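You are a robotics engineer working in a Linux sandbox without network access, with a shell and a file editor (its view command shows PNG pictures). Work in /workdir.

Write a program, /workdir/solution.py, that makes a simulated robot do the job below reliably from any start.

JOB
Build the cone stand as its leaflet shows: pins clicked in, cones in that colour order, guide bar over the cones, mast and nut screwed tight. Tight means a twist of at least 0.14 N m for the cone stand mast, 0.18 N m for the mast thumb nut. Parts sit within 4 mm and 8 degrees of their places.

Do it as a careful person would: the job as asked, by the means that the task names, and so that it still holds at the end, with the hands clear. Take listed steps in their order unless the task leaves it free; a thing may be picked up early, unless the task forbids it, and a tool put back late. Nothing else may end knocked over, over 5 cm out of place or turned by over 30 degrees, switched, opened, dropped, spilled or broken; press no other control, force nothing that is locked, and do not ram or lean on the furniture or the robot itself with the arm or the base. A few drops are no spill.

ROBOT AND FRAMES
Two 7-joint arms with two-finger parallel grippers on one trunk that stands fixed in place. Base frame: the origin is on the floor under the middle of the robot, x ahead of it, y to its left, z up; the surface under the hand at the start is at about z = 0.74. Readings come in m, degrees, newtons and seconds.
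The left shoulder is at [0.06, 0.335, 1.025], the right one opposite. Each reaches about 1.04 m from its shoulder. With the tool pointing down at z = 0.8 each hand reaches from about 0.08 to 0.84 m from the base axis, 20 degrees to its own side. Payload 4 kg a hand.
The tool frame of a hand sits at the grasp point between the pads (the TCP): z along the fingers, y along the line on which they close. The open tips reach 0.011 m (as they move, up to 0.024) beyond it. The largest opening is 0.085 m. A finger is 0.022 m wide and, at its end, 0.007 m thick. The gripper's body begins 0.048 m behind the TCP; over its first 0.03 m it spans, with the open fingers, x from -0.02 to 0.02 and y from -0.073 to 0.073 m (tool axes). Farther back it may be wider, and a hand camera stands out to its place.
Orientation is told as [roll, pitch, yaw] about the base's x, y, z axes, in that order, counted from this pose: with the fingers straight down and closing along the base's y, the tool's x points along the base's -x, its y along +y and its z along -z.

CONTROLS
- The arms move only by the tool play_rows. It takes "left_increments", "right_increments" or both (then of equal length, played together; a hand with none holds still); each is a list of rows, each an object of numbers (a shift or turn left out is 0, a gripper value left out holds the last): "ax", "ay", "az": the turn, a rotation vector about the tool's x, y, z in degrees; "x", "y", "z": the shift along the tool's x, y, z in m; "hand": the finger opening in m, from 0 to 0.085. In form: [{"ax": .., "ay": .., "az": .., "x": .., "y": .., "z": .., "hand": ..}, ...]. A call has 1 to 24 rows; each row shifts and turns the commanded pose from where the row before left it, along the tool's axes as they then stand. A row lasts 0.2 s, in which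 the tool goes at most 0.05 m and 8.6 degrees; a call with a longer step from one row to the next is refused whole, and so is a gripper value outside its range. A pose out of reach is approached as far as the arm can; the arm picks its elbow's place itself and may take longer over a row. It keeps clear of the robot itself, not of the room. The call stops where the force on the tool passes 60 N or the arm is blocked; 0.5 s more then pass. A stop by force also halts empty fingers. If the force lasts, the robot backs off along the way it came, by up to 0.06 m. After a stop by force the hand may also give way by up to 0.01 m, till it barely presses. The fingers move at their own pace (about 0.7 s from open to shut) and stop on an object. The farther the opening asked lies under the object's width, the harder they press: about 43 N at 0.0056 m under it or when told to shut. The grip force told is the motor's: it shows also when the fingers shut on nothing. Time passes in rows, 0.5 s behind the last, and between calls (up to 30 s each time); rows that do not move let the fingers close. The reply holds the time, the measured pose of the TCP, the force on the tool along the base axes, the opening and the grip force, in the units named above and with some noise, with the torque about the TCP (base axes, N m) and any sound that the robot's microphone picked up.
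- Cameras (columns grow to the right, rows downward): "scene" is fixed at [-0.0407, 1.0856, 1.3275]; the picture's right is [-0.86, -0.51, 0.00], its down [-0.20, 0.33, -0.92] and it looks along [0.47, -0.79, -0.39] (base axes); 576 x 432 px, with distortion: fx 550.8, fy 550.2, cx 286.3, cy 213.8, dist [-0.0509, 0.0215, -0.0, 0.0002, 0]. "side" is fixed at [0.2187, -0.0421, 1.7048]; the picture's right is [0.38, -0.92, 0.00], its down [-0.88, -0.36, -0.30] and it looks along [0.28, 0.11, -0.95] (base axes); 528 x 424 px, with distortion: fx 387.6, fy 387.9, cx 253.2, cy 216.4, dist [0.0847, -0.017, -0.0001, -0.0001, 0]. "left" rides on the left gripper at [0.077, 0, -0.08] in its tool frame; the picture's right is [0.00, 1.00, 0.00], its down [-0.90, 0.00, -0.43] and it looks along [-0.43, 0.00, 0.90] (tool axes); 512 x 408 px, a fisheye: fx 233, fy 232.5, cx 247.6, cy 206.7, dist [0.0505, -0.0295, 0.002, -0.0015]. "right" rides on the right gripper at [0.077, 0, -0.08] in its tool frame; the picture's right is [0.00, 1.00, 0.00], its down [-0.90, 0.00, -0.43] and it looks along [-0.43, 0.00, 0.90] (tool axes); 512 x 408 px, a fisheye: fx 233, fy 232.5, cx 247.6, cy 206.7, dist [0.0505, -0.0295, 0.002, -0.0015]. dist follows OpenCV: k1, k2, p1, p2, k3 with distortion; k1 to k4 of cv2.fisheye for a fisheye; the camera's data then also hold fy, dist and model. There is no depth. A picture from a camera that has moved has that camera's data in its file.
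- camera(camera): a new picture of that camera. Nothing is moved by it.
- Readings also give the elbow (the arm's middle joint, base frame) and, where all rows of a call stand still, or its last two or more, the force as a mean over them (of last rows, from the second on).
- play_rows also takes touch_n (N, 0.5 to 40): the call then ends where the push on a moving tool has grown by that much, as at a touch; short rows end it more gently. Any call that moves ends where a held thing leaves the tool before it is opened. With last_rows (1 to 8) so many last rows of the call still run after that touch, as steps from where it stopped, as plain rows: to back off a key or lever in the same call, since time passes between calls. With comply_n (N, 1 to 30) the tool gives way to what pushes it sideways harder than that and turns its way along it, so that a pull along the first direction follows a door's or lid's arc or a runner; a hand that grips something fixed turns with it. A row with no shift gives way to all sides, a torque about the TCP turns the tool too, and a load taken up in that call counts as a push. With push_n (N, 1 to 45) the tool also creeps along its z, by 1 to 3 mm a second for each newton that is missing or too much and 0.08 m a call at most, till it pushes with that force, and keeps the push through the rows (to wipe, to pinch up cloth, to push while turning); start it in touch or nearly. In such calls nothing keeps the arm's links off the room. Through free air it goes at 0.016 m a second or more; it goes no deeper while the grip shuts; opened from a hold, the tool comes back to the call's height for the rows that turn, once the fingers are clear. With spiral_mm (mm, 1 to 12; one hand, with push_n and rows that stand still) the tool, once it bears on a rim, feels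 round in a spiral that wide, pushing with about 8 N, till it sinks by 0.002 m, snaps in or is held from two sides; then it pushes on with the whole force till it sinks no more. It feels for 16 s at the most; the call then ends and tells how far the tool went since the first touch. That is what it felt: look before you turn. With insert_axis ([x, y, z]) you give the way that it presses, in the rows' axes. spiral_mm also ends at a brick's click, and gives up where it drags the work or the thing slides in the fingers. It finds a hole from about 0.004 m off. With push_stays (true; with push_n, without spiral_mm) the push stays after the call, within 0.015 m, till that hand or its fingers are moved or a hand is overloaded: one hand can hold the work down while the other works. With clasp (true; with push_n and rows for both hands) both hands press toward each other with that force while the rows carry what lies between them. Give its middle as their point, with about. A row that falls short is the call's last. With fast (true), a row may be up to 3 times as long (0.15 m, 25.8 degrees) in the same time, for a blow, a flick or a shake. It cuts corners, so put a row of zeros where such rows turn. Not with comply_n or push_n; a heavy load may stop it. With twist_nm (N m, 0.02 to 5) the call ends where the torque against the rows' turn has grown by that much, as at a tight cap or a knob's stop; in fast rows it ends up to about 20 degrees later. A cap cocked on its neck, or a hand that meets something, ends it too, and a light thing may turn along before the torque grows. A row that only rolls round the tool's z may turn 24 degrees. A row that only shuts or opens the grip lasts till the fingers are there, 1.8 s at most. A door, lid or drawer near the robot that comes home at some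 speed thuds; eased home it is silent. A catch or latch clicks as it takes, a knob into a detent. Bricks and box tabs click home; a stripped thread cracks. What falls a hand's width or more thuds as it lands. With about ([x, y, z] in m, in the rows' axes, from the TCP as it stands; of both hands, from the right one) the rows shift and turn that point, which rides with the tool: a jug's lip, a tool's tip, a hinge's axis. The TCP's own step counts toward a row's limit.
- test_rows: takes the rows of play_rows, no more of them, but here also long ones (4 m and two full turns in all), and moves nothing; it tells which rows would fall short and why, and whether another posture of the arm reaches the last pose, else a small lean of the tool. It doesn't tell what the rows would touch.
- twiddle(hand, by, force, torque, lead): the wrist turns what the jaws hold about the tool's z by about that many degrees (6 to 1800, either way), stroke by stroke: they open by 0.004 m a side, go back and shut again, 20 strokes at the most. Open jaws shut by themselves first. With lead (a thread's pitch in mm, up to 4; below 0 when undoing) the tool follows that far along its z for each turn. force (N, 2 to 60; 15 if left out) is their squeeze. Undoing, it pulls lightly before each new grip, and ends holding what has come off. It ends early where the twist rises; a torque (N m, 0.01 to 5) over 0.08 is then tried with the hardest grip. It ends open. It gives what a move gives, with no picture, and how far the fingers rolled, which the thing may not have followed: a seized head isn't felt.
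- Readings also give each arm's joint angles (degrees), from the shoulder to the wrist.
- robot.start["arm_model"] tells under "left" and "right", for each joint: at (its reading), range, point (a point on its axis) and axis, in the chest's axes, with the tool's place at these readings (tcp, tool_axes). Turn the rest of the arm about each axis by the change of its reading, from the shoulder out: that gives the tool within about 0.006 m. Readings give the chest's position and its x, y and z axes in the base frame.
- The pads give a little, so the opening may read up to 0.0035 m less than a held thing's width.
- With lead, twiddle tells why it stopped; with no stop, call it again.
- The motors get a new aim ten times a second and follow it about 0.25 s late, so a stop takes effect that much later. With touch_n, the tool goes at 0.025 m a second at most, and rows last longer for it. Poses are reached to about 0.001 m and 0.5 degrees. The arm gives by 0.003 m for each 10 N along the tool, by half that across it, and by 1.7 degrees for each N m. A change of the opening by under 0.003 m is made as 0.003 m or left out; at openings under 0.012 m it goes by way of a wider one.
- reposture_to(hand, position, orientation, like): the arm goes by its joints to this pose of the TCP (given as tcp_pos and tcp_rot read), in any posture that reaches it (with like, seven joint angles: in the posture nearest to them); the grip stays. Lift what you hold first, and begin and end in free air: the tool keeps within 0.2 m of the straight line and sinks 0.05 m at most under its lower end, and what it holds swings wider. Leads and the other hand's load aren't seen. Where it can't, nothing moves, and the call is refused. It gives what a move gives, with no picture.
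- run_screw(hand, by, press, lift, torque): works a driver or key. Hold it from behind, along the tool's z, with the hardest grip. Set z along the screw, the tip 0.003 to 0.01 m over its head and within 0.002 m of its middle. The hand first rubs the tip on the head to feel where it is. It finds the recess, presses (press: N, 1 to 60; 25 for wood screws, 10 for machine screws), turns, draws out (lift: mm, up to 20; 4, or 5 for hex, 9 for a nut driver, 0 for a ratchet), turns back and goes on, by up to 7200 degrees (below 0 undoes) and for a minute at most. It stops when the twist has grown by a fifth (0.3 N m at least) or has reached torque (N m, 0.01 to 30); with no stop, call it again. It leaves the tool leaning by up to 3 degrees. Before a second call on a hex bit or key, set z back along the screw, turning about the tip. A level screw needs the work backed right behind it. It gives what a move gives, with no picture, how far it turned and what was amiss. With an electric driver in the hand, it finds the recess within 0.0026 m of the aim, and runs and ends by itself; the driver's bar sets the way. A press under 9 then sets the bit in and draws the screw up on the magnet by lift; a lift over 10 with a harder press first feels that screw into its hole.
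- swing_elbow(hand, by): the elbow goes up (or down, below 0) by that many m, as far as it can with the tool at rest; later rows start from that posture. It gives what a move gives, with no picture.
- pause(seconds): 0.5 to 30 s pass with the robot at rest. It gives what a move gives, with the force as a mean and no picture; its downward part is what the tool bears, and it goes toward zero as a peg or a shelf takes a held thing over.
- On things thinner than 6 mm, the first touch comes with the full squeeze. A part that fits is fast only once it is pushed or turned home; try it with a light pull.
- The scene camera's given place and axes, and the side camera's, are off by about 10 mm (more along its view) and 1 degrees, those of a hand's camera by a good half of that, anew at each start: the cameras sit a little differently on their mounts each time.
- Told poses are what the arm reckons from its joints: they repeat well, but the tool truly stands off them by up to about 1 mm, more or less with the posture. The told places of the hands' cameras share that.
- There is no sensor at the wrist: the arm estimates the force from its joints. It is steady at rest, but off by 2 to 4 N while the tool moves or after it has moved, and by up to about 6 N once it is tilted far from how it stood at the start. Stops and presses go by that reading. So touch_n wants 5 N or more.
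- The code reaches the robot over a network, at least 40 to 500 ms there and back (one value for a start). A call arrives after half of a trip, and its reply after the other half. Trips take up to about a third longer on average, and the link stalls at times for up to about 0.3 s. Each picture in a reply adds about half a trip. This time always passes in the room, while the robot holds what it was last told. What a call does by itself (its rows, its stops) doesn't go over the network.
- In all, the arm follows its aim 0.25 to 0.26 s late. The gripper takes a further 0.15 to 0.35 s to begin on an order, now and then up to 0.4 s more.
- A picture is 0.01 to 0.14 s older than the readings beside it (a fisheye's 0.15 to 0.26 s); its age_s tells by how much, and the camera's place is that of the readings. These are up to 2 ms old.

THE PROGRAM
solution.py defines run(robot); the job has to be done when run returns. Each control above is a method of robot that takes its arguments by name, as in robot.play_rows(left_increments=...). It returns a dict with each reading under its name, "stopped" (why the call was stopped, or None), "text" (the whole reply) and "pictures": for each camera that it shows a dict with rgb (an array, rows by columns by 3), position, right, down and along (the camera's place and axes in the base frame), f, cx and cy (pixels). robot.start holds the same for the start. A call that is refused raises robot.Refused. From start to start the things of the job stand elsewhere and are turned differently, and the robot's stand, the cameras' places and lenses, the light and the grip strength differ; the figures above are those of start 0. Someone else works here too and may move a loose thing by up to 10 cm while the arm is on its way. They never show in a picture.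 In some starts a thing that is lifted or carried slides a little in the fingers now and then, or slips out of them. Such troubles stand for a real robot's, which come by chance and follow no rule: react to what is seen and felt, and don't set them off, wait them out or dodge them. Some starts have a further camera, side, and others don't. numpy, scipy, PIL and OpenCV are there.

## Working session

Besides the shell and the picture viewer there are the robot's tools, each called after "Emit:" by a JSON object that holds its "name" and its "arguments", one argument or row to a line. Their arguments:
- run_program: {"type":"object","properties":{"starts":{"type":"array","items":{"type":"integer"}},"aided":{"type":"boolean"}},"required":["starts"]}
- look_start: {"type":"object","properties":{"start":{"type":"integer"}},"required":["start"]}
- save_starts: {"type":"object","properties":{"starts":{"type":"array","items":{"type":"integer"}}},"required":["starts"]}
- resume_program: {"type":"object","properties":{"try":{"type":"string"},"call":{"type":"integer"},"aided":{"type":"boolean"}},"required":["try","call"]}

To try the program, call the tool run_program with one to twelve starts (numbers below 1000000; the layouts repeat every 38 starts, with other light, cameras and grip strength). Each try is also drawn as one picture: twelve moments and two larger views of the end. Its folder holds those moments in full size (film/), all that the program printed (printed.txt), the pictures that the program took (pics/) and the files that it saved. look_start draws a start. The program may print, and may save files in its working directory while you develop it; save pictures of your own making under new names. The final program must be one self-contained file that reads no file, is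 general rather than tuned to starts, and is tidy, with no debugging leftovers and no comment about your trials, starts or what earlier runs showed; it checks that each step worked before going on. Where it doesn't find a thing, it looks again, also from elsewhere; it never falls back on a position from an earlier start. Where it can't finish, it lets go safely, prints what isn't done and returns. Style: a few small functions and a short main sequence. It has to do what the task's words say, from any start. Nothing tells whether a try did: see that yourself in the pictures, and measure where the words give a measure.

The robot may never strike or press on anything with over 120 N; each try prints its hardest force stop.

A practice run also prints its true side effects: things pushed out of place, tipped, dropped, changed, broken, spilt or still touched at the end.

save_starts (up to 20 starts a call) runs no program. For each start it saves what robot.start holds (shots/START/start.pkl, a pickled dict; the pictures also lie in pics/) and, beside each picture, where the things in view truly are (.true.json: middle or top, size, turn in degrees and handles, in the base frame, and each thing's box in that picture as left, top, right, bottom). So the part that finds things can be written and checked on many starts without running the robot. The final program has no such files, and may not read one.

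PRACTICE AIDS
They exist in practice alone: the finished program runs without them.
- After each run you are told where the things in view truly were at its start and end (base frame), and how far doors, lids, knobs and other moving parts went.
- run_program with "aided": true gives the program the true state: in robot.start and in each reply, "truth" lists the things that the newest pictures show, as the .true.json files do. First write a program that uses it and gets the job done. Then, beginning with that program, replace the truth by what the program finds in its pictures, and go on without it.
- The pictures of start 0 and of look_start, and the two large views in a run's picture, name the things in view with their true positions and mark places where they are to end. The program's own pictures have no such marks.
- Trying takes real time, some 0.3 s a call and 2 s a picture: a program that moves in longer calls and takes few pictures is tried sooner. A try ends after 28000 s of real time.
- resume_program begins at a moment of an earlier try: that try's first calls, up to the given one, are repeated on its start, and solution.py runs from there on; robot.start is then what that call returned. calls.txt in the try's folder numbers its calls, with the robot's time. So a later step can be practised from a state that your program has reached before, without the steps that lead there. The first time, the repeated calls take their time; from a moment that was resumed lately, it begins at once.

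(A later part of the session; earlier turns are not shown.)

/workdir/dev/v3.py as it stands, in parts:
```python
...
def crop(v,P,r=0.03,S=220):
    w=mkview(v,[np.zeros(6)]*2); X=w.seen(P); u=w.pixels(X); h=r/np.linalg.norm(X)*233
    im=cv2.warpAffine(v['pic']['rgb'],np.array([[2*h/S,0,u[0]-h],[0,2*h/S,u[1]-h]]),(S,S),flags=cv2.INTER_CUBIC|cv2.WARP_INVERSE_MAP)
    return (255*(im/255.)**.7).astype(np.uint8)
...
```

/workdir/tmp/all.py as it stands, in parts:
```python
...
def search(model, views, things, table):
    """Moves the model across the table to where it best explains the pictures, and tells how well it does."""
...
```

Emit:
{"name": "run_program", "arguments": {
  "starts": [134,135,136,137,138,139,140,141,142,143,144,145],
  "aided": false
}}

```text
start 134: the program ran to its end; ended at 1959 s after 1197 calls; force stops 0; side effects: none; picture: runs/046_start134/film.png
truly, at the start (base frame, m): cone stand base middle [0.759, 0.283, 0.748], turned -94.0 degrees; cone holder middle [0.518, 0.075, 0.762], turned 9.0 degrees; hemming thread cone middle [0.392, -0.016, 0.789], turned -105.0 degrees; cone holder middle [0.722, -0.012, 0.762], turned 110.0 degrees; hemming thread cone middle [0.594, 0.019, 0.789], turned -177.0 degrees; cone holder middle [0.578, -0.079, 0.762], turned -93.0 degrees; hemming thread cone middle [0.692, -0.131, 0.789], turned 81.0 degrees; thread guide bar middle [0.629, 0.313, 0.746], turned -96.0 degrees; cone stand mast middle [0.728, 0.11, 0.869], turned -89.0 degrees; spool pin middle [0.583, 0.108, 0.796], turned -89.0 degrees; spool pin middle [0.628, 0.109, 0.796], turned -89.0 degrees; spool pin middle [0.673, 0.109, 0.796], turned -89.0 degrees; mast thumb nut middle [0.528, 0.258, 0.747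], turned 32.0 degrees; pin block middle [0.658, 0.109, 0.753], turned -89.0 degrees
truly, at the end (base frame, m): cone stand base middle [0.759, 0.283, 0.748], turned -94.0 degrees; cone holder middle [0.742, 0.354, 0.778], turned -41.0 degrees; hemming thread cone middle [0.743, 0.354, 0.81], turned -105.0 degrees; cone holder middle [0.733, 0.215, 0.778], turned 137.0 degrees; hemming thread cone middle [0.737, 0.283, 0.81], turned 180.0 degrees; cone holder middle [0.737, 0.284, 0.778], turned -74.0 degrees; hemming thread cone middle [0.733, 0.215, 0.81], turned 80.0 degrees; thread guide bar middle [0.769, 0.287, 0.952], turned -104.0 degrees; cone stand mast middle [0.797, 0.28, 0.859], turned -63.0 degrees; spool pin middle [0.741, 0.354, 0.786], turned -91.0 degrees; spool pin middle [0.737, 0.284, 0.786], turned -69.0 degrees; spool pin middle [0.733, 0.214, 0.786], turned -87.0 degrees; mast thumb nut middle [0.797, 0.28, 0.966], turned -37.0 degrees; square patch middle [0.595, 0.685, 0.753], turned -90.0 degrees; quilt block frame middle [0.695, 0.535, 0.749], turned -90.0 degrees
Trying again because the left hand can't bring the bar to its place.
Trying again because the bar isn't in its place.
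Trying again because the bar isn't in its place.
Trying again because the bar isn't in its place.
Trying again because the bar isn't in its place.
Trying again because the bar isn't in its place.
Trying again because the bar isn't in its place.
Stopped because the bar isn't in its place. Not done: the last look

start 135: the program ran to its end; ended at 1941 s after 1177 calls; force stops 0; side effects: none; picture: runs/046_start135/film.png
truly, at the start (base frame, m): cone stand base middle [0.63, 0.149, 0.748], turned -83.0 degrees; cone holder middle [0.505, -0.138, 0.762], turned 31.0 degrees; hemming thread cone middle [0.536, -0.259, 0.789], turned -111.0 degrees; cone holder middle [0.472, -0.005, 0.762], turned -28.0 degrees; hemming thread cone middle [0.396, -0.182, 0.789], turned -49.0 degrees; cone holder middle [0.356, -0.083, 0.762], turned -105.0 degrees; hemming thread cone middle [0.714, -0.263, 0.789], turned 32.0 degrees; thread guide bar middle [0.406, 0.108, 0.746], turned -4.0 degrees; cone stand mast middle [0.693, -0.037, 0.869], turned -89.0 degrees; spool pin middle [0.548, -0.04, 0.796], turned -89.0 degrees; spool pin middle [0.593, -0.039, 0.796], turned -89.0 degrees; spool pin middle [0.638, -0.038, 0.796], turned -89.0 degrees; mast thumb nut middle [0.399, -0.003, 0.747], turned 66.0 degrees; pin block middle [0.623, -0.038, 0.753], turned -89.0 degrees; quilt block frame middle [0.595, 0.385, 0.749], turned -90.0 degrees
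truly, at the end (base frame, m): cone stand base middle [0.63, 0.149, 0.748], turned -83.0 degrees; cone holder middle [0.616, 0.077, 0.778], turned 31.0 degrees; hemming thread cone middle [0.6, 0.217, 0.81], turned -112.0 degrees; cone holder middle [0.599, 0.216, 0.778], turned 173.0 degrees; hemming thread cone middle [0.608, 0.148, 0.81], turned -50.0 degrees; cone holder middle [0.608, 0.147, 0.778], turned -56.0 degrees; hemming thread cone middle [0.616, 0.079, 0.81], turned -15.0 degrees; thread guide bar middle [0.639, 0.15, 0.952], turned -82.0 degrees; cone stand mast middle [0.667, 0.154, 0.859], turned -111.0 degrees; spool pin middle [0.599, 0.216, 0.786], turned -82.0 degrees; spool pin middle [0.608, 0.147, 0.786], turned -47.0 degrees; spool pin middle [0.616, 0.077, 0.786], turned -88.0 degrees; mast thumb nut middle [0.667, 0.154, 0.966], turned -44.0 degrees; square patch middle [0.495, 0.535, 0.753], turned -90.0 degrees; strip patch middle [0.525, 0.6, 0.753], turned -90.0 degrees; strip patch middle [0.54, 0.665, 0.753], turned -90.0 degrees
Trying again because the holder slipped out of the fingers.
Trying again because the right hand was held up on its way.
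Trying again because the pink slipped out of the fingers.
Trying again because the nut slipped out of the fingers.
Trying again because the nut is upside down, for its thread doesn't catch.
Trying again because the nut has been moved.

start 136: the program ran to its end; ended at 1122 s after 571 calls; force stops 0; side effects: none; picture: runs/046_start136/film.png
truly, at the start (base frame, m): cone stand base middle [0.644, 0.187, 0.748], turned -103.0 degrees; cone holder middle [0.503, -0.097, 0.762], turned 103.0 degrees; hemming thread cone middle [0.586, -0.174, 0.789], turned -176.0 degrees; cone holder middle [0.419, -0.055, 0.762], turned -165.0 degrees; hemming thread cone middle [0.704, -0.09, 0.789], turned -15.0 degrees; cone holder middle [0.762, -0.224, 0.762], turned 165.0 degrees; hemming thread cone middle [0.614, -0.086, 0.789], turned 41.0 degrees; thread guide bar middle [0.434, 0.224, 0.746], turned 120.0 degrees; cone stand mast middle [0.698, -0.006, 0.869], turned -97.0 degrees; spool pin middle [0.555, 0.012, 0.796], turned -97.0 degrees; spool pin middle [0.599, 0.006, 0.796], turned -97.0 degrees; spool pin middle [0.644, 0.001, 0.796], turned -97.0 degrees; mast thumb nut middle [0.493, -0.004, 0.747], turned -76.0 degrees; pin block middle [0.629, 0.003, 0.753], turned -97.0 degrees; quilt block frame middle [0.595, 0.435, 0.749], turned -90.0 degrees; square patch middle [0.495, 0.585, 0.753], turned -90.0 degrees
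truly, at the end (base frame, m): cone stand base middle [0.644, 0.187, 0.748], turned -102.0 degrees; cone holder middle [0.623, 0.192, 0.778], turned 113.0 degrees; hemming thread cone middle [0.639, 0.261, 0.81], turned -175.0 degrees; cone holder middle [0.638, 0.261, 0.778], turned -165.0 degrees; hemming thread cone middle [0.623, 0.192, 0.81], turned -15.0 degrees; cone holder middle [0.607, 0.124, 0.778], turned 175.0 degrees; hemming thread cone middle [0.608, 0.124, 0.81], turned 39.0 degrees; thread guide bar middle [0.653, 0.186, 0.952], turned -103.0 degrees; cone stand mast middle [0.681, 0.179, 0.859], turned -117.0 degrees; spool pin middle [0.638, 0.26, 0.786], turned -89.0 degrees; spool pin middle [0.622, 0.192, 0.786], turned -57.0 degrees; spool pin middle [0.607, 0.124, 0.786], turned -98.0 degrees; mast thumb nut middle [0.681, 0.179, 0.966], turned -95.0 degrees; square patch middle [0.495, 0.585, 0.753], turned -90.0 degrees; strip patch middle [0.525, 0.65, 0.753], turned -90.0 degrees; quilt block frame middle [0.595, 0.435, 0.749], turned -90.0 degrees
Trying again because the pink has been moved.

start 137: the program ran to its end; ended at 1096 s after 638 calls; force stops 0; side effects: none; picture: runs/046_start137/film.png
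truly, at the start (base frame, m): cone stand base middle [0.667, 0.128, 0.748], turned -103.0 degrees; cone holder middle [0.72, -0.12, 0.762], turned -159.0 degrees; hemming thread cone middle [0.403, -0.278, 0.789], turned -153.0 degrees; cone holder middle [0.458, -0.17, 0.762], turned -125.0 degrees; hemming thread cone middle [0.587, -0.25, 0.789], turned -136.0 degrees; cone holder middle [0.684, -0.237, 0.762], turned 96.0 degrees; hemming thread cone middle [0.555, -0.15, 0.789], turned -102.0 degrees; thread guide bar middle [0.439, 0.236, 0.746], turned 168.0 degrees; cone stand mast middle [0.664, -0.044, 0.869], turned -96.0 degrees; spool pin middle [0.52, -0.029, 0.796], turned -96.0 degrees; spool pin middle [0.565, -0.034, 0.796], turned -96.0 degrees; spool pin middle [0.609, -0.038, 0.796], turned -96.0 degrees; mast thumb nut middle [0.51, 0.06, 0.747], turned -156.0 degrees; pin block middle [0.594, -0.037, 0.753], turned -96.0 degrees; quilt block frame middle [0.645, 0.385, 0.749], turned -90.0 degrees
truly, at the end (base frame, m): cone stand base middle [0.668, 0.128, 0.748], turned -103.0 degrees; cone holder middle [0.646, 0.133, 0.778], turned -159.0 degrees; hemming thread cone middle [0.662, 0.2, 0.81], turned -154.0 degrees; cone holder middle [0.662, 0.201, 0.778], turned -112.0 degrees; hemming thread cone middle [0.647, 0.133, 0.81], turned -136.0 degrees; cone holder middle [0.631, 0.065, 0.778], turned 95.0 degrees; hemming thread cone middle [0.63, 0.064, 0.81], turned -102.0 degrees; thread guide bar middle [0.676, 0.125, 0.952], turned -101.0 degrees; cone stand mast middle [0.704, 0.12, 0.859], turned -128.0 degrees; spool pin middle [0.661, 0.201, 0.786], turned -96.0 degrees; spool pin middle [0.646, 0.133, 0.786], turned -56.0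 degrees; spool pin middle [0.63, 0.065, 0.786], turned -96.0 degrees; mast thumb nut middle [0.704, 0.12, 0.966], turned 143.0 degrees; square patch middle [0.545, 0.535, 0.753], turned -90.0 degrees; strip patch middle [0.575, 0.6, 0.753], turned -90.0 degrees; strip patch middle [0.59, 0.665, 0.753], turned -90.0 degrees
Trying again because the fingers missed the holder.

start 138: the program ran to its end; ended at 1045 s after 528 calls; force stops 0; side effects: none; picture: runs/046_start138/film.png
truly, at the start (base frame, m): cone stand base middle [0.68, 0.107, 0.748], turned 86.0 degrees; cone holder middle [0.377, -0.211, 0.762], turned -66.0 degrees; hemming thread cone middle [0.27, -0.099, 0.789], turned 87.0 degrees; cone holder middle [0.608, -0.196, 0.762], turned 9.0 degrees; hemming thread cone middle [0.511, -0.232, 0.789], turned -76.0 degrees; cone holder middle [0.689, -0.343, 0.762], turned -149.0 degrees; hemming thread cone middle [0.433, -0.119, 0.789], turned -168.0 degrees; thread guide bar middle [0.411, 0.033, 0.746], turned -68.0 degrees; cone stand mast middle [0.727, -0.101, 0.869], turned -96.0 degrees; spool pin middle [0.582, -0.085, 0.796], turned -96.0 degrees; spool pin middle [0.627, -0.09, 0.796], turned -96.0 degrees; spool pin middle [0.672, -0.095, 0.796], turned -96.0 degrees; mast thumb nut middle [0.572, -0.359, 0.747], turned 77.0 degrees; pin block middle [0.657, -0.093, 0.753], turned -96.0 degrees; quilt block frame middle [0.595, 0.335, 0.749], turned -90.0 degrees
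truly, at the end (base frame, m): cone stand base middle [0.679, 0.106, 0.748], turned 86.0 degrees; cone holder middle [0.696, 0.035, 0.778], turned -66.0 degrees; hemming thread cone middle [0.696, 0.036, 0.81], turned 88.0 degrees; cone holder middle [0.702, 0.105, 0.778], turned -31.0 degrees; hemming thread cone middle [0.701, 0.106, 0.81], turned -76.0 degrees; cone holder middle [0.707, 0.175, 0.778], turned -162.0 degrees; hemming thread cone middle [0.705, 0.175, 0.81], turned -169.0 degrees; thread guide bar middle [0.67, 0.107, 0.952], turned 85.0 degrees; cone stand mast middle [0.642, 0.109, 0.859], turned -106.0 degrees; spool pin middle [0.697, 0.035, 0.786], turned -66.0 degrees; spool pin middle [0.702, 0.105, 0.786], turned 164.0 degrees; spool pin middle [0.707, 0.175, 0.786], turned -99.0 degrees; mast thumb nut middle [0.642, 0.109, 0.966], turned 57.0 degrees; square patch middle [0.495, 0.485, 0.753], turned -90.0 degrees; strip patch middle [0.525, 0.55, 0.753], turned -90.0 degrees; strip patch middle [0.54, 0.615, 0.753], turned -90.0 degrees

start 139: the program ran to its end; ended at 1073 s after 573 calls; force stops 0; side effects: none; picture: runs/046_start139/film.png
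truly, at the start (base frame, m): cone stand base middle [0.699, 0.281, 0.748], turned 94.0 degrees; cone holder middle [0.406, 0.181, 0.762], turned 104.0 degrees; hemming thread cone middle [0.597, -0.019, 0.789], turned -124.0 degrees; cone holder middle [0.388, 0.277, 0.762], turned -87.0 degrees; hemming thread cone middle [0.685, -0.011, 0.789], turned -20.0 degrees; cone holder middle [0.569, 0.211, 0.762], turned 83.0 degrees; hemming thread cone middle [0.514, -0.014, 0.789], turned 91.0 degrees; thread guide bar middle [0.536, 0.344, 0.746], turned -86.0 degrees; cone stand mast middle [0.665, 0.076, 0.869], turned -93.0 degrees; spool pin middle [0.52, 0.084, 0.796], turned -93.0 degrees; spool pin middle [0.565, 0.081, 0.796], turned -93.0 degrees; spool pin middle [0.61, 0.079, 0.796], turned -93.0 degrees; mast thumb nut middle [0.312, 0.123, 0.747], turned 107.0 degrees; quilt block frame middle [0.595, 0.535, 0.749], turned -90.0 degrees; square patch middle [0.495, 0.685, 0.753], turned -90.0 degrees
truly, at the end (base frame, m): cone stand base middle [0.698, 0.281, 0.748], turned 94.0 degrees; cone holder middle [0.72, 0.283, 0.778], turned 104.0 degrees; hemming thread cone middle [0.725, 0.211, 0.81], turned -120.0 degrees; cone holder middle [0.725, 0.212, 0.778], turned -106.0 degrees; hemming thread cone middle [0.721, 0.283, 0.81], turned -20.0 degrees; cone holder middle [0.716, 0.352, 0.778], turned 83.0 degrees; hemming thread cone middle [0.716, 0.352, 0.81], turned 92.0 degrees; thread guide bar middle [0.689, 0.281, 0.952], turned 94.0 degrees; cone stand mast middle [0.661, 0.279, 0.859], turned -73.0 degrees; spool pin middle [0.725, 0.213, 0.786], turned -83.0 degrees; spool pin middle [0.721, 0.282, 0.786], turned -52.0 degrees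; spool pin middle [0.716, 0.352, 0.786], turned -89.0 degrees; mast thumb nut middle [0.661, 0.279, 0.966], turned 84.0 degrees; quilt block frame middle [0.595, 0.535, 0.749], turned -90.0 degrees; square patch middle [0.495, 0.685, 0.753], turned -90.0 degrees; strip patch middle [0.525, 0.75, 0.753], turned -90.0 degrees

start 140: the program ran to its end; ended at 1307 s after 699 calls; force stops 0; side effects: none; picture: runs/046_start140/film.png
truly, at the start (base frame, m): cone stand base middle [0.638, 0.244, 0.748], turned -89.0 degrees; cone holder middle [0.677, -0.155, 0.762], turned 75.0 degrees; hemming thread cone middle [0.516, -0.099, 0.789], turned 159.0 degrees; cone holder middle [0.431, 0.176, 0.762], turned 173.0 degrees; hemming thread cone middle [0.594, -0.075, 0.789], turned 93.0 degrees; cone holder middle [0.693, -0.054, 0.762], turned -69.0 degrees; hemming thread cone middle [0.38, -0.019, 0.789], turned -78.0 degrees; thread guide bar middle [0.471, 0.322, 0.746], turned -3.0 degrees; cone stand mast middle [0.644, 0.096, 0.869], turned -77.0 degrees; spool pin middle [0.503, 0.063, 0.796], turned -77.0 degrees; spool pin middle [0.547, 0.073, 0.796], turned -77.0 degrees; spool pin middle [0.591, 0.083, 0.796], turned -77.0 degrees; mast thumb nut middle [0.417, 0.102, 0.747], turned -84.0 degrees; pin block middle [0.576, 0.08, 0.753], turned -77.0 degrees; quilt block frame middle [0.595, 0.485, 0.749], turned -90.0 degrees; cone stand leaflet middle [0.866, 0.1, 0.873], turned -92.0 degrees
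truly, at the end (base frame, m): cone stand base middle [0.638, 0.244, 0.748], turned -89.0 degrees; cone holder middle [0.617, 0.174, 0.778], turned 38.0 degrees; hemming thread cone middle [0.616, 0.314, 0.81], turned 159.0 degrees; cone holder middle [0.615, 0.314, 0.778], turned 172.0 degrees; hemming thread cone middle [0.616, 0.244, 0.81], turned 94.0 degrees; cone holder middle [0.616, 0.244, 0.778], turned -60.0 degrees; hemming thread cone middle [0.618, 0.174, 0.81], turned -78.0 degrees; thread guide bar middle [0.647, 0.245, 0.952], turned -90.0 degrees; cone stand mast middle [0.676, 0.245, 0.859], turned -62.0 degrees; spool pin middle [0.614, 0.314, 0.786], turned -78.0 degrees; spool pin middle [0.616, 0.244, 0.786], turned -47.0 degrees; spool pin middle [0.617, 0.174, 0.788], turned -78.0 degrees; mast thumb nut middle [0.676, 0.245, 0.966], turned -106.0 degrees; square patch middle [0.495, 0.635, 0.753], turned -90.0 degrees; quilt block frame middle [0.595, 0.485, 0.749], turned -90.0 degrees; strip patch middle [0.525, 0.7, 0.753], turned -90.0 degrees
Trying again because the holder slipped out of the fingers.

start 141: the program ran to its end; ended at 757 s after 396 calls; force stops 0; side effects: none; picture: runs/046_start141/film.png
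truly, at the start (base frame, m): cone stand base middle [0.705, 0.061, 0.748], turned -101.0 degrees; cone holder middle [0.5, -0.204, 0.762], turned -122.0 degrees; hemming thread cone middle [0.779, -0.233, 0.789], turned 101.0 degrees; cone holder middle [0.375, 0.044, 0.762], turned -6.0 degrees; hemming thread cone middle [0.765, -0.318, 0.789], turned -168.0 degrees; cone holder middle [0.6, -0.185, 0.762], turned -149.0 degrees; hemming thread cone middle [0.415, -0.209, 0.789], turned -106.0 degrees; thread guide bar middle [0.526, 0.082, 0.746], turned -57.0 degrees; cone stand mast middle [0.722, -0.107, 0.869], turned -89.0 degrees; spool pin middle [0.577, -0.11, 0.796], turned -89.0 degrees; spool pin middle [0.622, -0.109, 0.796], turned -89.0 degrees; spool pin middle [0.667, -0.108, 0.796], turned -89.0 degrees; mast thumb nut middle [0.565, -0.044, 0.747], turned -132.0 degrees; quilt block frame middle [0.645, 0.335, 0.749], turned -90.0 degrees; pin block middle [0.652, -0.108, 0.753], turned -89.0 degrees; square patch middle [0.545, 0.485, 0.753], turned -90.0 degrees
truly, at the end (base frame, m): cone stand base middle [0.705, 0.061, 0.748], turned -101.0 degrees; cone holder middle [0.5, -0.204, 0.762], turned -122.0 degrees; hemming thread cone middle [0.779, -0.233, 0.789], turned 101.0 degrees; cone holder middle [0.375, 0.044, 0.762], turned -6.0 degrees; hemming thread cone middle [0.765, -0.318, 0.789], turned -168.0 degrees; cone holder middle [0.6, -0.185, 0.762], turned -149.0 degrees; hemming thread cone middle [0.415, -0.209, 0.789], turned -106.0 degrees; thread guide bar middle [0.526, 0.082, 0.746], turned -57.0 degrees; cone stand mast middle [0.785, 0.109, 0.76], turned 110.0 degrees; spool pin middle [0.582, -0.107, 0.796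], turned -78.0 degrees; spool pin middle [0.626, -0.098, 0.796], turned -78.0 degrees; spool pin middle [0.67, -0.089, 0.796], turned -78.0 degrees; mast thumb nut middle [0.565, -0.044, 0.747], turned -132.0 degrees; square patch middle [0.545, 0.485, 0.753], turned -90.0 degrees; strip patch middle [0.575, 0.55, 0.753], turned -90.0 degrees; strip patch middle [0.59, 0.615, 0.753], turned -90.0 degrees
Trying again because the fingers missed the mast.
Trying again because the fingers missed the mast.
Trying again because the fingers missed the mast.
Trying again because the fingers missed the mast.
Trying again because the fingers missed the mast.
Trying again because the fingers missed the mast.
Stopped because the fingers missed the mast. Not done: screwing the mast tight, pin 1, pin 2, pin 3, holder 1, holder 2, holder 3, the orange cone, the teal cone, the pink cone, the guide bar, setting the nut on, running the nut down, turning the bar over the cones, screwing the nut tight, the last look

start 142: the program ran to its end; ended at 1657 s after 903 calls; force stops 0; side effects: none; picture: runs/046_start142/film.png
truly, at the start (base frame, m): cone stand base middle [0.731, 0.104, 0.748], turned 88.0 degrees; cone holder middle [0.52, -0.18, 0.762], turned 84.0 degrees; hemming thread cone middle [0.681, -0.206, 0.789], turned 36.0 degrees; cone holder middle [0.766, -0.217, 0.762], turned -93.0 degrees; hemming thread cone middle [0.523, -0.317, 0.789], turned 61.0 degrees; cone holder middle [0.738, -0.313, 0.762], turned -87.0 degrees; hemming thread cone middle [0.834, -0.315, 0.789], turned -132.0 degrees; thread guide bar middle [0.502, 0.088, 0.746], turned 49.0 degrees; cone stand mast middle [0.77, -0.048, 0.869], turned -86.0 degrees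; spool pin middle [0.625, -0.057, 0.796], turned -86.0 degrees; spool pin middle [0.67, -0.054, 0.796], turned -86.0 degrees; spool pin middle [0.715, -0.051, 0.796], turned -86.0 degrees; mast thumb nut middle [0.595, -0.158, 0.747], turned -119.0 degrees; quilt block frame middle [0.645, 0.335, 0.749], turned -90.0 degrees; pin block middle [0.7, -0.052, 0.753], turned -86.0 degrees; square patch middle [0.545, 0.485, 0.753], turned -90.0 degrees
truly, at the end (base frame, m): cone stand base middle [0.731, 0.104, 0.748], turned 88.0 degrees; cone holder middle [0.75, 0.033, 0.778], turned 43.0 degrees; hemming thread cone middle [0.75, 0.033, 0.81], turned 31.0 degrees; cone holder middle [0.753, 0.103, 0.778], turned -83.0 degrees; hemming thread cone middle [0.752, 0.103, 0.81], turned 84.0 degrees; cone holder middle [0.755, 0.173, 0.778], turned -94.0 degrees; hemming thread cone middle [0.754, 0.173, 0.81], turned -138.0 degrees; thread guide bar middle [0.722, 0.106, 0.952], turned 92.0 degrees; cone stand mast middle [0.693, 0.105, 0.859], turned -88.0 degrees; spool pin middle [0.751, 0.033, 0.786], turned -37.0 degrees; spool pin middle [0.753, 0.103, 0.786], turned -176.0 degrees; spool pin middle [0.755, 0.173, 0.786], turned -90.0 degrees; mast thumb nut middle [0.693, 0.105, 0.966], turned -117.0 degrees; square patch middle [0.545, 0.485, 0.753], turned -90.0 degrees; strip patch middle [0.575, 0.55, 0.753], turned -90.0 degrees; strip patch middle [0.59, 0.615, 0.753], turned -90.0 degrees
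Trying again because the teal slipped out of the fingers.
Trying again because the bar slipped out of the fingers.

start 143: the program ran to its end; ended at 1024 s after 629 calls; force stops 0; side effects: none; picture: runs/046_start143/film.png
truly, at the start (base frame, m): cone stand base middle [0.672, 0.213, 0.748], turned 104.0 degrees; cone holder middle [0.472, 0.08, 0.762], turned 167.0 degrees; hemming thread cone middle [0.408, -0.125, 0.789], turned -168.0 degrees; cone holder middle [0.61, -0.117, 0.762], turned -152.0 degrees; hemming thread cone middle [0.748, -0.221, 0.789], turned -26.0 degrees; cone holder middle [0.724, -0.067, 0.762], turned -72.0 degrees; hemming thread cone middle [0.505, -0.057, 0.789], turned 173.0 degrees; thread guide bar middle [0.447, 0.241, 0.746], turned -13.0 degrees; cone stand mast middle [0.721, 0.044, 0.869], turned -87.0 degrees; spool pin middle [0.576, 0.037, 0.796], turned -87.0 degrees; spool pin middle [0.621, 0.039, 0.796], turned -87.0 degrees; spool pin middle [0.666, 0.041, 0.796], turned -87.0 degrees; mast thumb nut middle [0.543, 0.35, 0.747], turned 118.0 degrees; quilt block frame middle [0.595, 0.485, 0.749], turned -90.0 degrees; square patch middle [0.495, 0.635, 0.753], turned -90.0 degrees; strip patch middle [0.645, 0.635, 0.753], turned -90.0 degrees
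truly, at the end (base frame, m): cone stand base middle [0.672, 0.213, 0.748], turned 104.0 degrees; cone holder middle [0.71, 0.151, 0.778], turned 166.0 degrees; hemming thread cone middle [0.709, 0.151, 0.81], turned -171.0 degrees; cone holder middle [0.693, 0.218, 0.778], turned -162.0 degrees; hemming thread cone middle [0.693, 0.219, 0.81], turned -90.0 degrees; cone holder middle [0.676, 0.287, 0.778], turned -72.0 degrees; hemming thread cone middle [0.675, 0.287, 0.81], turned 112.0 degrees; thread guide bar middle [0.662, 0.213, 0.952], turned 108.0 degrees; cone stand mast middle [0.635, 0.204, 0.859], turned -84.0 degrees; spool pin middle [0.711, 0.151, 0.786], turned -88.0 degrees; spool pin middle [0.693, 0.219, 0.786], turned 162.0 degrees; spool pin middle [0.676, 0.287, 0.786], turned -87.0 degrees; mast thumb nut middle [0.635, 0.204, 0.966], turned 87.0 degrees; square patch middle [0.495, 0.635, 0.753], turned -90.0 degrees; quilt block frame middle [0.595, 0.485, 0.749], turned -90.0 degrees; strip patch middle [0.525, 0.7, 0.753], turned -90.0 degrees
Trying again because the pink slipped out of the fingers.
Trying again because the pink has been moved.

start 144: the program ran to its end; ended at 947 s after 542 calls; force stops 0; side effects: none; picture: runs/046_start144/film.png
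truly, at the start (base frame, m): cone stand base middle [0.646, 0.144, 0.748], turned -73.0 degrees; cone holder middle [0.634, -0.283, 0.762], turned 14.0 degrees; hemming thread cone middle [0.754, -0.3, 0.789], turned -178.0 degrees; cone holder middle [0.436, -0.032, 0.762], turned 4.0 degrees; hemming thread cone middle [0.738, -0.213, 0.789], turned -6.0 degrees; cone holder middle [0.736, -0.132, 0.762], turned -83.0 degrees; hemming thread cone middle [0.642, -0.14, 0.789], turned 47.0 degrees; thread guide bar middle [0.415, 0.142, 0.746], turned 44.0 degrees; cone stand mast middle [0.736, -0.035, 0.869], turned -85.0 degrees; spool pin middle [0.592, -0.047, 0.796], turned -85.0 degrees; spool pin middle [0.637, -0.043, 0.796], turned -85.0 degrees; spool pin middle [0.681, -0.04, 0.796], turned -85.0 degrees; mast thumb nut middle [0.797, -0.195, 0.747], turned -96.0 degrees; pin block middle [0.666, -0.041, 0.753], turned -85.0 degrees; quilt block frame middle [0.645, 0.385, 0.749], turned -90.0 degrees
truly, at the end (base frame, m): cone stand base middle [0.646, 0.144, 0.748], turned -73.0 degrees; cone holder middle [0.634, -0.283, 0.762], turned 14.0 degrees; hemming thread cone middle [0.754, -0.3, 0.789], turned -178.0 degrees; cone holder middle [0.436, -0.032, 0.762], turned 4.0 degrees; hemming thread cone middle [0.738, -0.213, 0.789], turned -6.0 degrees; cone holder middle [0.736, -0.132, 0.762], turned -83.0 degrees; hemming thread cone middle [0.642, -0.14, 0.789], turned 47.0 degrees; thread guide bar middle [0.415, 0.142, 0.746], turned 44.0 degrees; cone stand mast middle [0.722, 0.275, 0.761], turned -161.0 degrees; spool pin middle [0.592, -0.047, 0.796], turned -85.0 degrees; spool pin middle [0.637, -0.043, 0.796], turned -85.0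 degrees; spool pin middle [0.681, -0.04, 0.796], turned -85.0 degrees; mast thumb nut middle [0.797, -0.195, 0.747], turned -96.0 degrees; square patch middle [0.545, 0.535, 0.753], turned -90.0 degrees; strip patch middle [0.575, 0.6, 0.753], turned -90.0 degrees; strip patch middle [0.59, 0.665, 0.753], turned -90.0 degrees
Trying again because the fingers missed the mast.
Trying again because the fingers missed the mast.
Trying again because the fingers missed the mast.
Trying again because the fingers missed the mast.
Trying again because the fingers missed the mast.
Trying again because the fingers missed the mast.
Stopped because the fingers missed the mast. Not done: screwing the mast tight, pin 1, pin 2, pin 3, holder 1, holder 2, holder 3, the orange cone, the teal cone, the pink cone, the guide bar, setting the nut on, running the nut down, turning the bar over the cones, screwing the nut tight, the last look

start 145: the program ran to its end; ended at 988 s after 577 calls; force stops 0; side effects: none; picture: runs/046_start145/film.png
truly, at the start (base frame, m): cone stand base middle [0.62, 0.178, 0.748], turned -95.0 degrees; cone holder middle [0.685, -0.23, 0.762], turned -18.0 degrees; hemming thread cone middle [0.603, -0.114, 0.789], turned 168.0 degrees; cone holder middle [0.453, -0.081, 0.762], turned -57.0 degrees; hemming thread cone middle [0.582, -0.267, 0.789], turned -86.0 degrees; cone holder middle [0.685, -0.063, 0.762], turned -95.0 degrees; hemming thread cone middle [0.321, -0.104, 0.789], turned 101.0 degrees; thread guide bar middle [0.435, 0.246, 0.746], turned -170.0 degrees; cone stand mast middle [0.656, 0.006, 0.869], turned -90.0 degrees; spool pin middle [0.511, 0.005, 0.796], turned -90.0 degrees; spool pin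 middle [0.556, 0.006, 0.796], turned -90.0 degrees; spool pin middle [0.601, 0.006, 0.796], turned -90.0 degrees; mast thumb nut middle [0.526, -0.119, 0.747], turned 75.0 degrees; pin block middle [0.586, 0.006, 0.753], turned -90.0 degrees; cone stand leaflet middle [0.844, -0.05, 0.873], turned -88.0 degrees; quilt block frame middle [0.595, 0.435, 0.749], turned -90.0 degrees
truly, at the end (base frame, m): cone stand base middle [0.62, 0.178, 0.748], turned -95.0 degrees; cone holder middle [0.592, 0.111, 0.778], turned -16.0 degrees; hemming thread cone middle [0.605, 0.249, 0.81], turned 159.0 degrees; cone holder middle [0.605, 0.25, 0.778], turned -57.0 degrees; hemming thread cone middle [0.598, 0.181, 0.81], turned -86.0 degrees; cone holder middle [0.598, 0.18, 0.778], turned -96.0 degrees; hemming thread cone middle [0.592, 0.111, 0.81], turned 101.0 degrees; thread guide bar middle [0.629, 0.179, 0.952], turned -99.0 degrees; cone stand mast middle [0.658, 0.175, 0.859], turned -94.0 degrees; spool pin middle [0.605, 0.25, 0.787], turned -91.0 degrees; spool pin middle [0.598, 0.18, 0.786], turned -59.0 degrees; spool pin middle [0.591, 0.111, 0.786], turned -89.0 degrees; mast thumb nut middle [0.657, 0.175, 0.966], turned 56.0 degrees; square patch middle [0.495, 0.585, 0.753], turned -90.0 degrees; strip patch middle [0.525, 0.65, 0.753], turned -90.0 degrees; quilt block frame middle [0.595, 0.435, 0.749], turned -90.0 degrees
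Trying again because the orange has been moved.
```

```bash
cd /workdir; for s in 141 144; do echo == $s; grep -n camera runs/046_start$s/calls.txt | sed -n 18,30p | cut -d: -f2 | tr '\n' ';'; echo; ls runs/046_start$s/pics/*.png | xargs -n1 basename | sort -n | sed -n 22,34p | tr '\n' ' '; echo; ls runs/046_start$s/film | tr '\n' ' '; done
```

```text
== 141
60 109.9 s camera;65 124.9 s camera;68 126.8 s camera;79 144.0 s camera;93 166.5 s camera;102 183.3 s camera;106 192.7 s camera;111 204.3 s camera;114 207.0 s camera;117 211.0 s camera;121 220.5 s camera;125 229.9 s camera;130 243.1 s camera;
073_right.png 079_right.png 083_right.png 096_right.png 112_left.png 123_left.png 128_left.png 134_left.png 137_left.png 140_left.png 145_right.png 150_right.png 156_right.png 
00_0s.png 01_25s.png 02_77s.png 03_109s.png 04_143s.png 05_182s.png 06_241s.png 07_301s.png 08_377s.png 09_470s.png 10_616s.png 11_757s.png == 144
62 121.4 s camera;68 137.5 s camera;71 139.7 s camera;82 158.0 s camera;245 344.9 s camera;255 366.6 s camera;258 370.5 s camera;261 374.3 s camera;264 377.3 s camera;267 381.5 s camera;271 390.6 s camera;276 401.2 s camera;281 413.0 s camera;
076_right.png 084_left.png 087_left.png 100_left.png 277_left.png 289_left.png 292_left.png 295_left.png 298_left.png 301_left.png 306_right.png 311_right.png 317_right.png 
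00_0s.png 01_41s.png 02_87s.png 03_137s.png 04_171s.png 05_239s.png 06_295s.png 07_411s.png 08_508s.png 09_697s.png 10_814s.png 11_947s.png 
```

View /workdir/runs/046_start141/film.png

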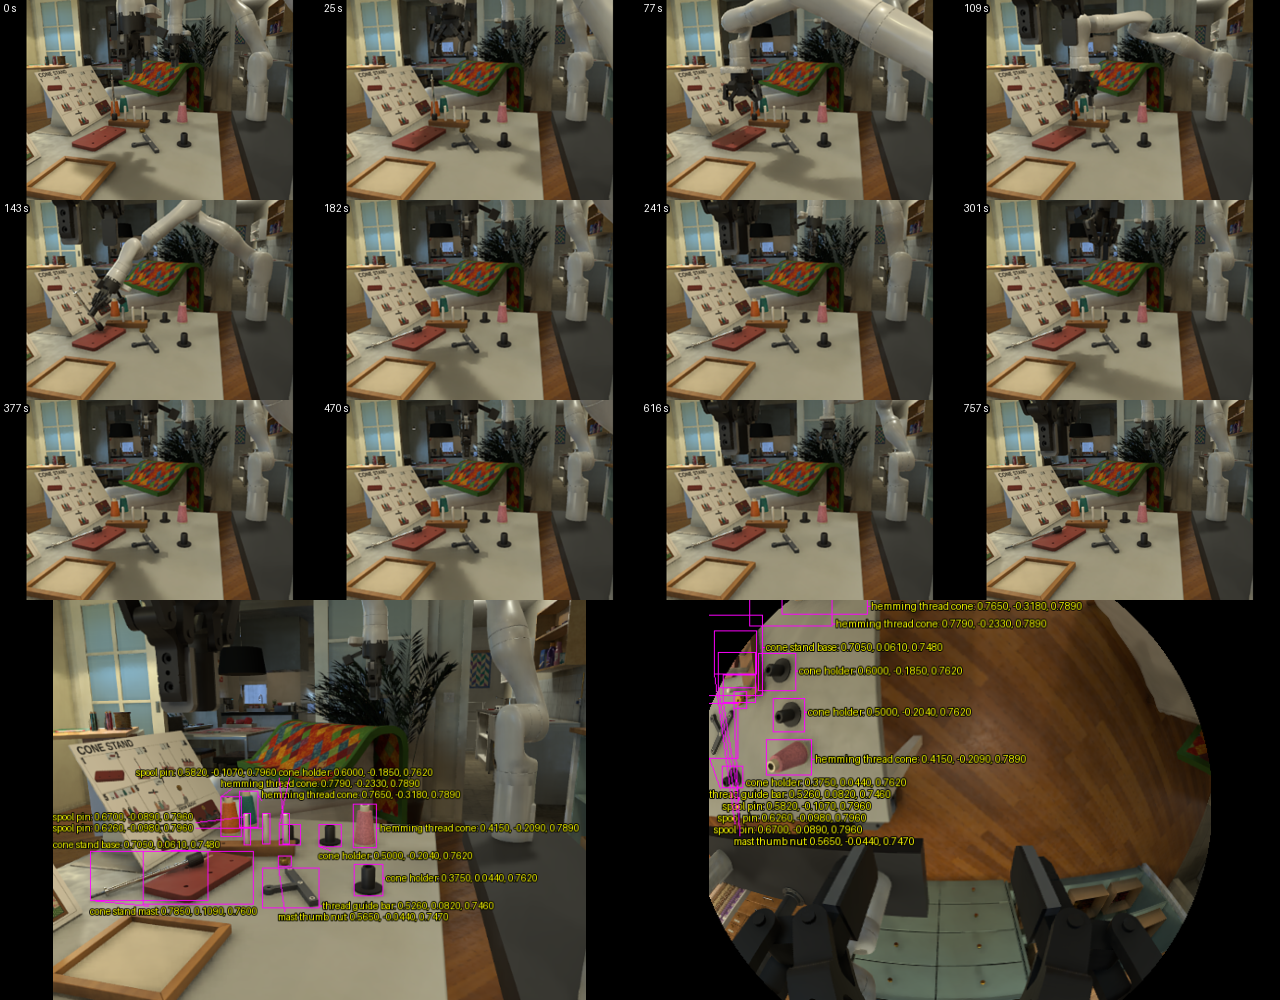

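```bash
cd /workdir; cat > dev/m141.py <<'E'
import cv2,numpy as np
def r(p,crop=None):
    im=cv2.imread('/workdir/runs/'+p)
    if crop: im=im[crop[1]:crop[3],crop[0]:crop[2]]
    return cv2.resize(im,(500,400),interpolation=cv2.INTER_CUBIC)
a=[r('046_start141/pics/083_right.png'),r('046_start141/pics/096_right.png'),r('046_start141/film/04_143s.png',(40,150,340,390))]
b=[r('046_start144/pics/100_left.png'),r('046_start144/film/04_171s.png',(40,110,400,400)),r('046_start144/film/06_295s.png',(40,110,400,400))]
cv2.imwrite('/workdir/tmp/m.png',np.vstack([np.hstack(a),np.hstack(b)]))
E
./py m141.py; sed -n 66,93p runs/046_start141/calls.txt | cut -d' ' -f1,2 | tr '\n' ';'; cat runs/046_start141/pics/096_right.json | cut -c1-170;  cat runs/046_start141/pics/083_right.json | cut -c1-170
```

```text
66 125.9;67 126.7;68 126.8;69 132.4;70 135.7;71 136.5;72 137.3;73 138.1;74 139.4;75 140.4;76 141.2;77 143.1;78 143.9;79 144.0;80 145.0;81 146.3;82 147.1;83 147.8;84 149.4;85 150.6;86 151.3;87 152.5;88 154.1;89 159.1;90 163.5;91 165.6;92 166.4;93 166.5;{"position": [0.6661, -0.0372, 0.864], "right": [-0.7658, 0.643, 0.005], "down": [0.268, 0.3121, 0.9114], "along": [0.5846, 0.6993, -0.4114], "f": 233.0, "cx": 247.6, "cy
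{"position": [0.7211, -0.2236, 1.0277], "right": [-1.0, 0.0022, -0.0008], "down": [0.0001, 0.411, 0.9116], "along": [0.0022, 0.9116, -0.411], "f": 233.0, "cx": 247.6, "cy
```

View /workdir/tmp/m.png

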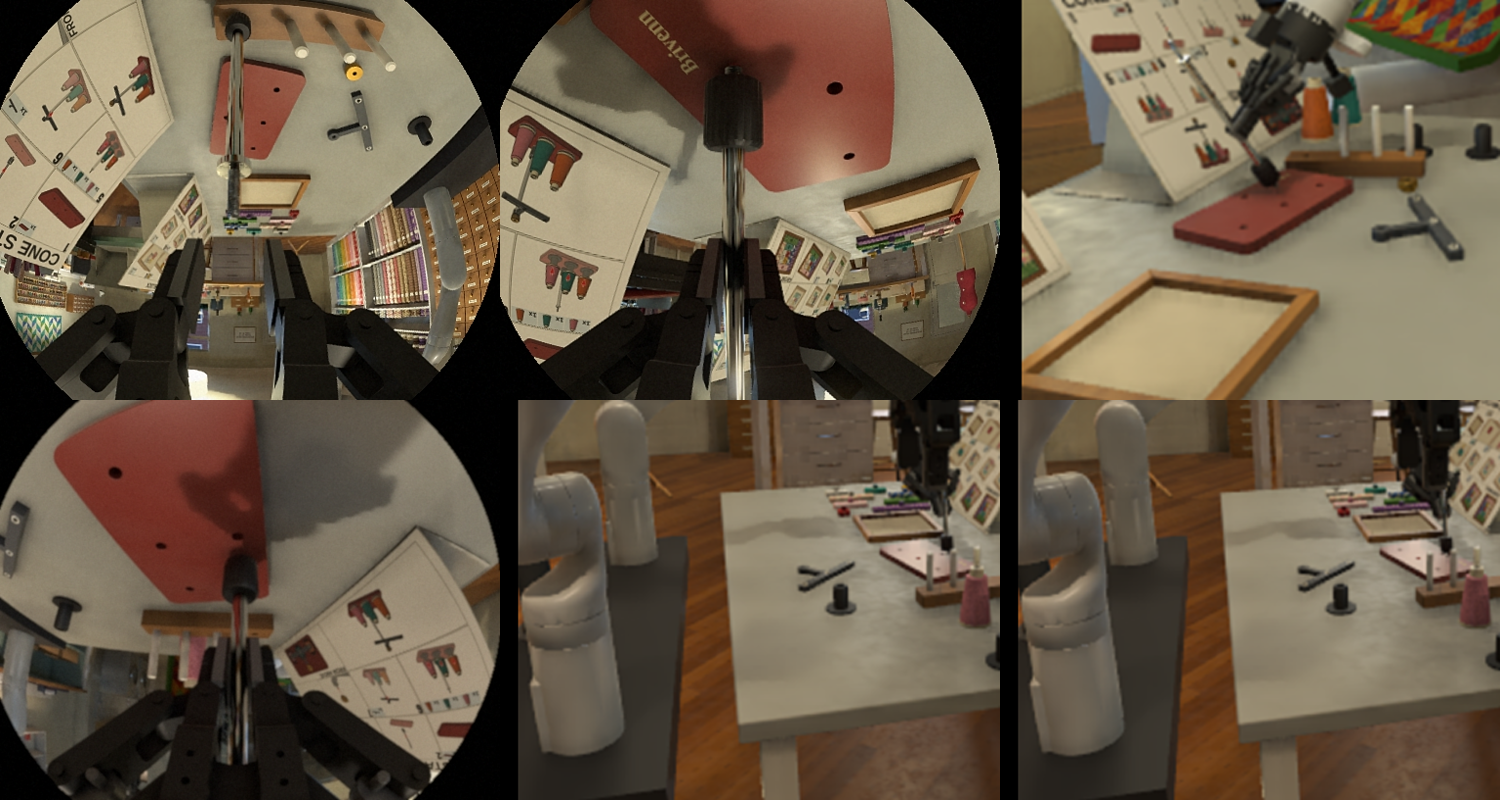

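```bash
cd /workdir; cat > dev/barstat.py <<'E'
import re,glob
for f in sorted(glob.glob('/workdir/runs/04[02]*_start*/log.txt')+glob.glob('/workdir/runs/03[58]*_start*/log.txt')):
    out=[]; sq=''
    for l in open(f):
        m=re.search(r'v\d+ (fitted bar|fitted nut|square|squared|stroke) .*base\([^y]*y(-?\d+).*bar\([^y]*y(-?\d+)',l)
        if m: out.append('%s %d'%(m.group(1)[-4:],(int(m.group(3))-int(m.group(2))+180)%360-180))
        m=re.search(r'\] square (\w+) \[(.*)\]',l)
        if m: sq=m.group(1)+' lean '+m.group(2).split()[-1]
    if out: print(f.split('/')[-2][9:],' '.join(out),sq,end=' | ')
E
./py barstat.py; echo; for s in 134 140 145; do echo; echo == $s; grep camera runs/046_start$s/calls.txt | cut -d' ' -f1 | sed -n 19,$([ $s = 134 ] && echo 110 || echo 34)p | tr '\n' ' '; done
cat > solution.py <<'E'
def run(robot):
    r = robot.camera(camera="scene")
    for t in r.get("truth", []):
        if t["name"] in ("spool pin", "thread guide bar", "cone stand base"):
            print(t)
E
```

```text
89  bar -2  nut -1 roke -8 uare -8 ared 0 roke 0 left lean -0. | 90  bar -2  nut -2 roke 105 uare 105 ared 105 roke -25 roke -25 roke -25 roke -25 roke -25 roke -25 roke -25 left lean 15. | 92  bar 1  nut 1 roke -8 uare -8 ared 1 roke -1 left lean -0. | 100  bar 0  nut 1 roke -5 uare -5 ared 0 roke 0 left lean -0. | 101  bar 1  nut 1 roke -11 uare -11 ared 0 roke -1 left lean -0. | 102  bar 0  nut 1 roke -5 uare -5 ared 0 roke -1 left lean -0. | 103  bar -2  nut -2 roke -10 uare -10 ared -1 roke 1 left lean 15. | 105  bar 0  nut 1 roke -7 uare -7 ared 0 roke 0 left lean -0. | 106  bar 1  nut 1 roke -7 uare -7 ared 1 roke 2 left lean 0. | 107  bar 0  nut 0 roke -9 uare -9 ared 0 roke 0 left lean 0. | 108  bar 2  nut 2 roke 83 uare 83 ared 83 roke -58 roke -58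 roke -58 roke -58 roke -58 roke -58 roke -58 left lean 15. | 110  bar 1  nut 1 roke -7 uare -7 ared 1 roke -4 left lean 15. | 97  bar 2  nut 2 roke -4 uare -4 ared -1 roke -1 left lean -0. | 98  bar 1  nut 1 roke -9 uare -9 ared 0 roke -2 left lean -0. | 99  bar 3  nut 3 roke -4 uare -4 ared 0 roke 1 left lean 15. | 109  bar 0  nut 0 roke -9 uare -9 ared 1 roke 0 right lean 0. | 111  bar 1  nut 2 roke -7 uare -7 ared 0 roke -1 left lean 15. | 112  bar 0  nut -1 roke -21 uare -21 ared 0 roke 2 left lean 15. | 114  bar -1  nut -1 roke -11 uare -11 ared 1 roke 1 left lean 0. | 115  bar 1  nut 0 roke -13 uare -13 ared 0 roke -1 left lean 0. | 116  bar 0  nut -1 roke -17 uare -17 ared 0 roke -2 left lean 15. | 117  bar -1  nut -2 roke -14 uare -14 ared 0 roke -1 left lean -0. | 118  bar 0  nut 0 roke -7 uare -7 ared 0 roke -2 left lean -0. | 119  bar -2  nut -2 roke -6 uare -6 ared 1 roke 1 left lean -0. | 120  bar -1  nut -2 roke -11 uare -11 ared 0 roke 1 left lean 15. | 121  bar 1  nut 0 roke -3 uare -3 ared 0 roke -2 left lean -0. | 

== 134
65 68 78 90 181 184 192 212 216 225 243 246 254 277 280 288 296 299 307 317 320 328 347 350 358 366 370 378 388 391 399 407 410 420 424 427 430 433 442 445 448 451 454 458 463 468 471 474 478 481 495 500 503 506 509 513 517 520 523 526 530 533 542 551 554 562 579 701 739 742 745 748 751 755 759 764 767 770 776 779 782 785 788 792 796 801 804 807 811 814 817 820 
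== 140
69 72 82 98 153 156 166 185 188 196 218 221 231 257 260 269 
== 145
66 69 78 89 137 140 150 168 171 180 204 207 215 236 239 247 
```

Emit:
{"name": "resume_program", "arguments": {
  "try": "046_start140",
  "call": 256,
  "aided": true
}}

```text
start 140: the program ran to its end; ended at 484 s after 1 calls; force stops 0; side effects: none; picture: runs/047_start140/film.png
truly, at the start (base frame, m): cone stand base middle [0.638, 0.244, 0.748], turned -89.0 degrees; cone holder middle [0.677, -0.155, 0.762], turned 75.0 degrees; hemming thread cone middle [0.516, -0.099, 0.789], turned 159.0 degrees; cone holder middle [0.431, 0.176, 0.762], turned 173.0 degrees; hemming thread cone middle [0.594, -0.075, 0.789], turned 93.0 degrees; cone holder middle [0.693, -0.054, 0.762], turned -69.0 degrees; hemming thread cone middle [0.38, -0.019, 0.789], turned -78.0 degrees; thread guide bar middle [0.471, 0.322, 0.746], turned -3.0 degrees; cone stand mast middle [0.644, 0.096, 0.869], turned -77.0 degrees; spool pin middle [0.503, 0.063, 0.796], turned -77.0 degrees; spool pin middle [0.547, 0.073, 0.796], turned -77.0 degrees; spool pin middle [0.591, 0.083, 0.796], turned -77.0 degrees; mast thumb nut middle [0.417, 0.102, 0.747], turned -84.0 degrees; pin block middle [0.576, 0.08, 0.753], turned -77.0 degrees; quilt block frame middle [0.595, 0.485, 0.749], turned -90.0 degrees; cone stand leaflet middle [0.866, 0.1, 0.873], turned -92.0 degrees
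truly, at the end (base frame, m): cone stand base middle [0.638, 0.244, 0.748], turned -89.0 degrees; cone holder middle [0.677, -0.155, 0.762], turned 75.0 degrees; hemming thread cone middle [0.516, -0.099, 0.789], turned 159.0 degrees; cone holder middle [0.431, 0.176, 0.762], turned 173.0 degrees; hemming thread cone middle [0.594, -0.075, 0.789], turned 93.0 degrees; cone holder middle [0.693, -0.054, 0.762], turned -69.0 degrees; hemming thread cone middle [0.38, -0.019, 0.789], turned -78.0 degrees; thread guide bar middle [0.471, 0.322, 0.746], turned -3.0 degrees; cone stand mast middle [0.675, 0.245, 0.859], turned -60.0 degrees; spool pin middle [0.615, 0.314, 0.786], turned -78.0 degrees; spool pin middle [0.616, 0.244, 0.786], turned -47.0 degrees; spool pin middle [0.617, 0.174, 0.786], turned -76.0 degrees; mast thumb nut middle [0.417, 0.102, 0.747], turned -84.0 degrees; pin block middle [0.576, 0.08, 0.753], turned -77.0 degrees; quilt block frame middle [0.595, 0.485, 0.749], turned -90.0 degrees; cone stand leaflet middle [0.866, 0.1, 0.873], turned -92.0 degrees
{'name': 'cone stand base', 'centre': [0.638, 0.244, 0.748], 'size': [0.206, 0.115, 0.016], 'yaw': -89.0, 'tilt': 0, 'foot_top_z': [0.74, 0.756]}
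{'name': 'thread guide bar', 'centre': [0.471, 0.322, 0.746], 'size': [0.16, 0.078, 0.012], 'yaw': -3.0, 'tilt': 0, 'foot_top_z': [0.74, 0.752]}
{'name': 'spool pin', 'centre': [0.615, 0.314, 0.786], 'size': [0.012, 0.012, 0.08], 'yaw': -78.0, 'tilt': 1, 'foot_top_z': [0.746, 0.826]}
{'name': 'spool pin', 'centre': [0.616, 0.244, 0.786], 'size': [0.012, 0.012, 0.08], 'yaw': -47.0, 'tilt': 0, 'foot_top_z': [0.746, 0.826]}
{'name': 'spool pin', 'centre': [0.617, 0.174, 0.786], 'size': [0.012, 0.012, 0.08], 'yaw': -76.0, 'tilt': 0, 'foot_top_z': [0.746, 0.826]}
```

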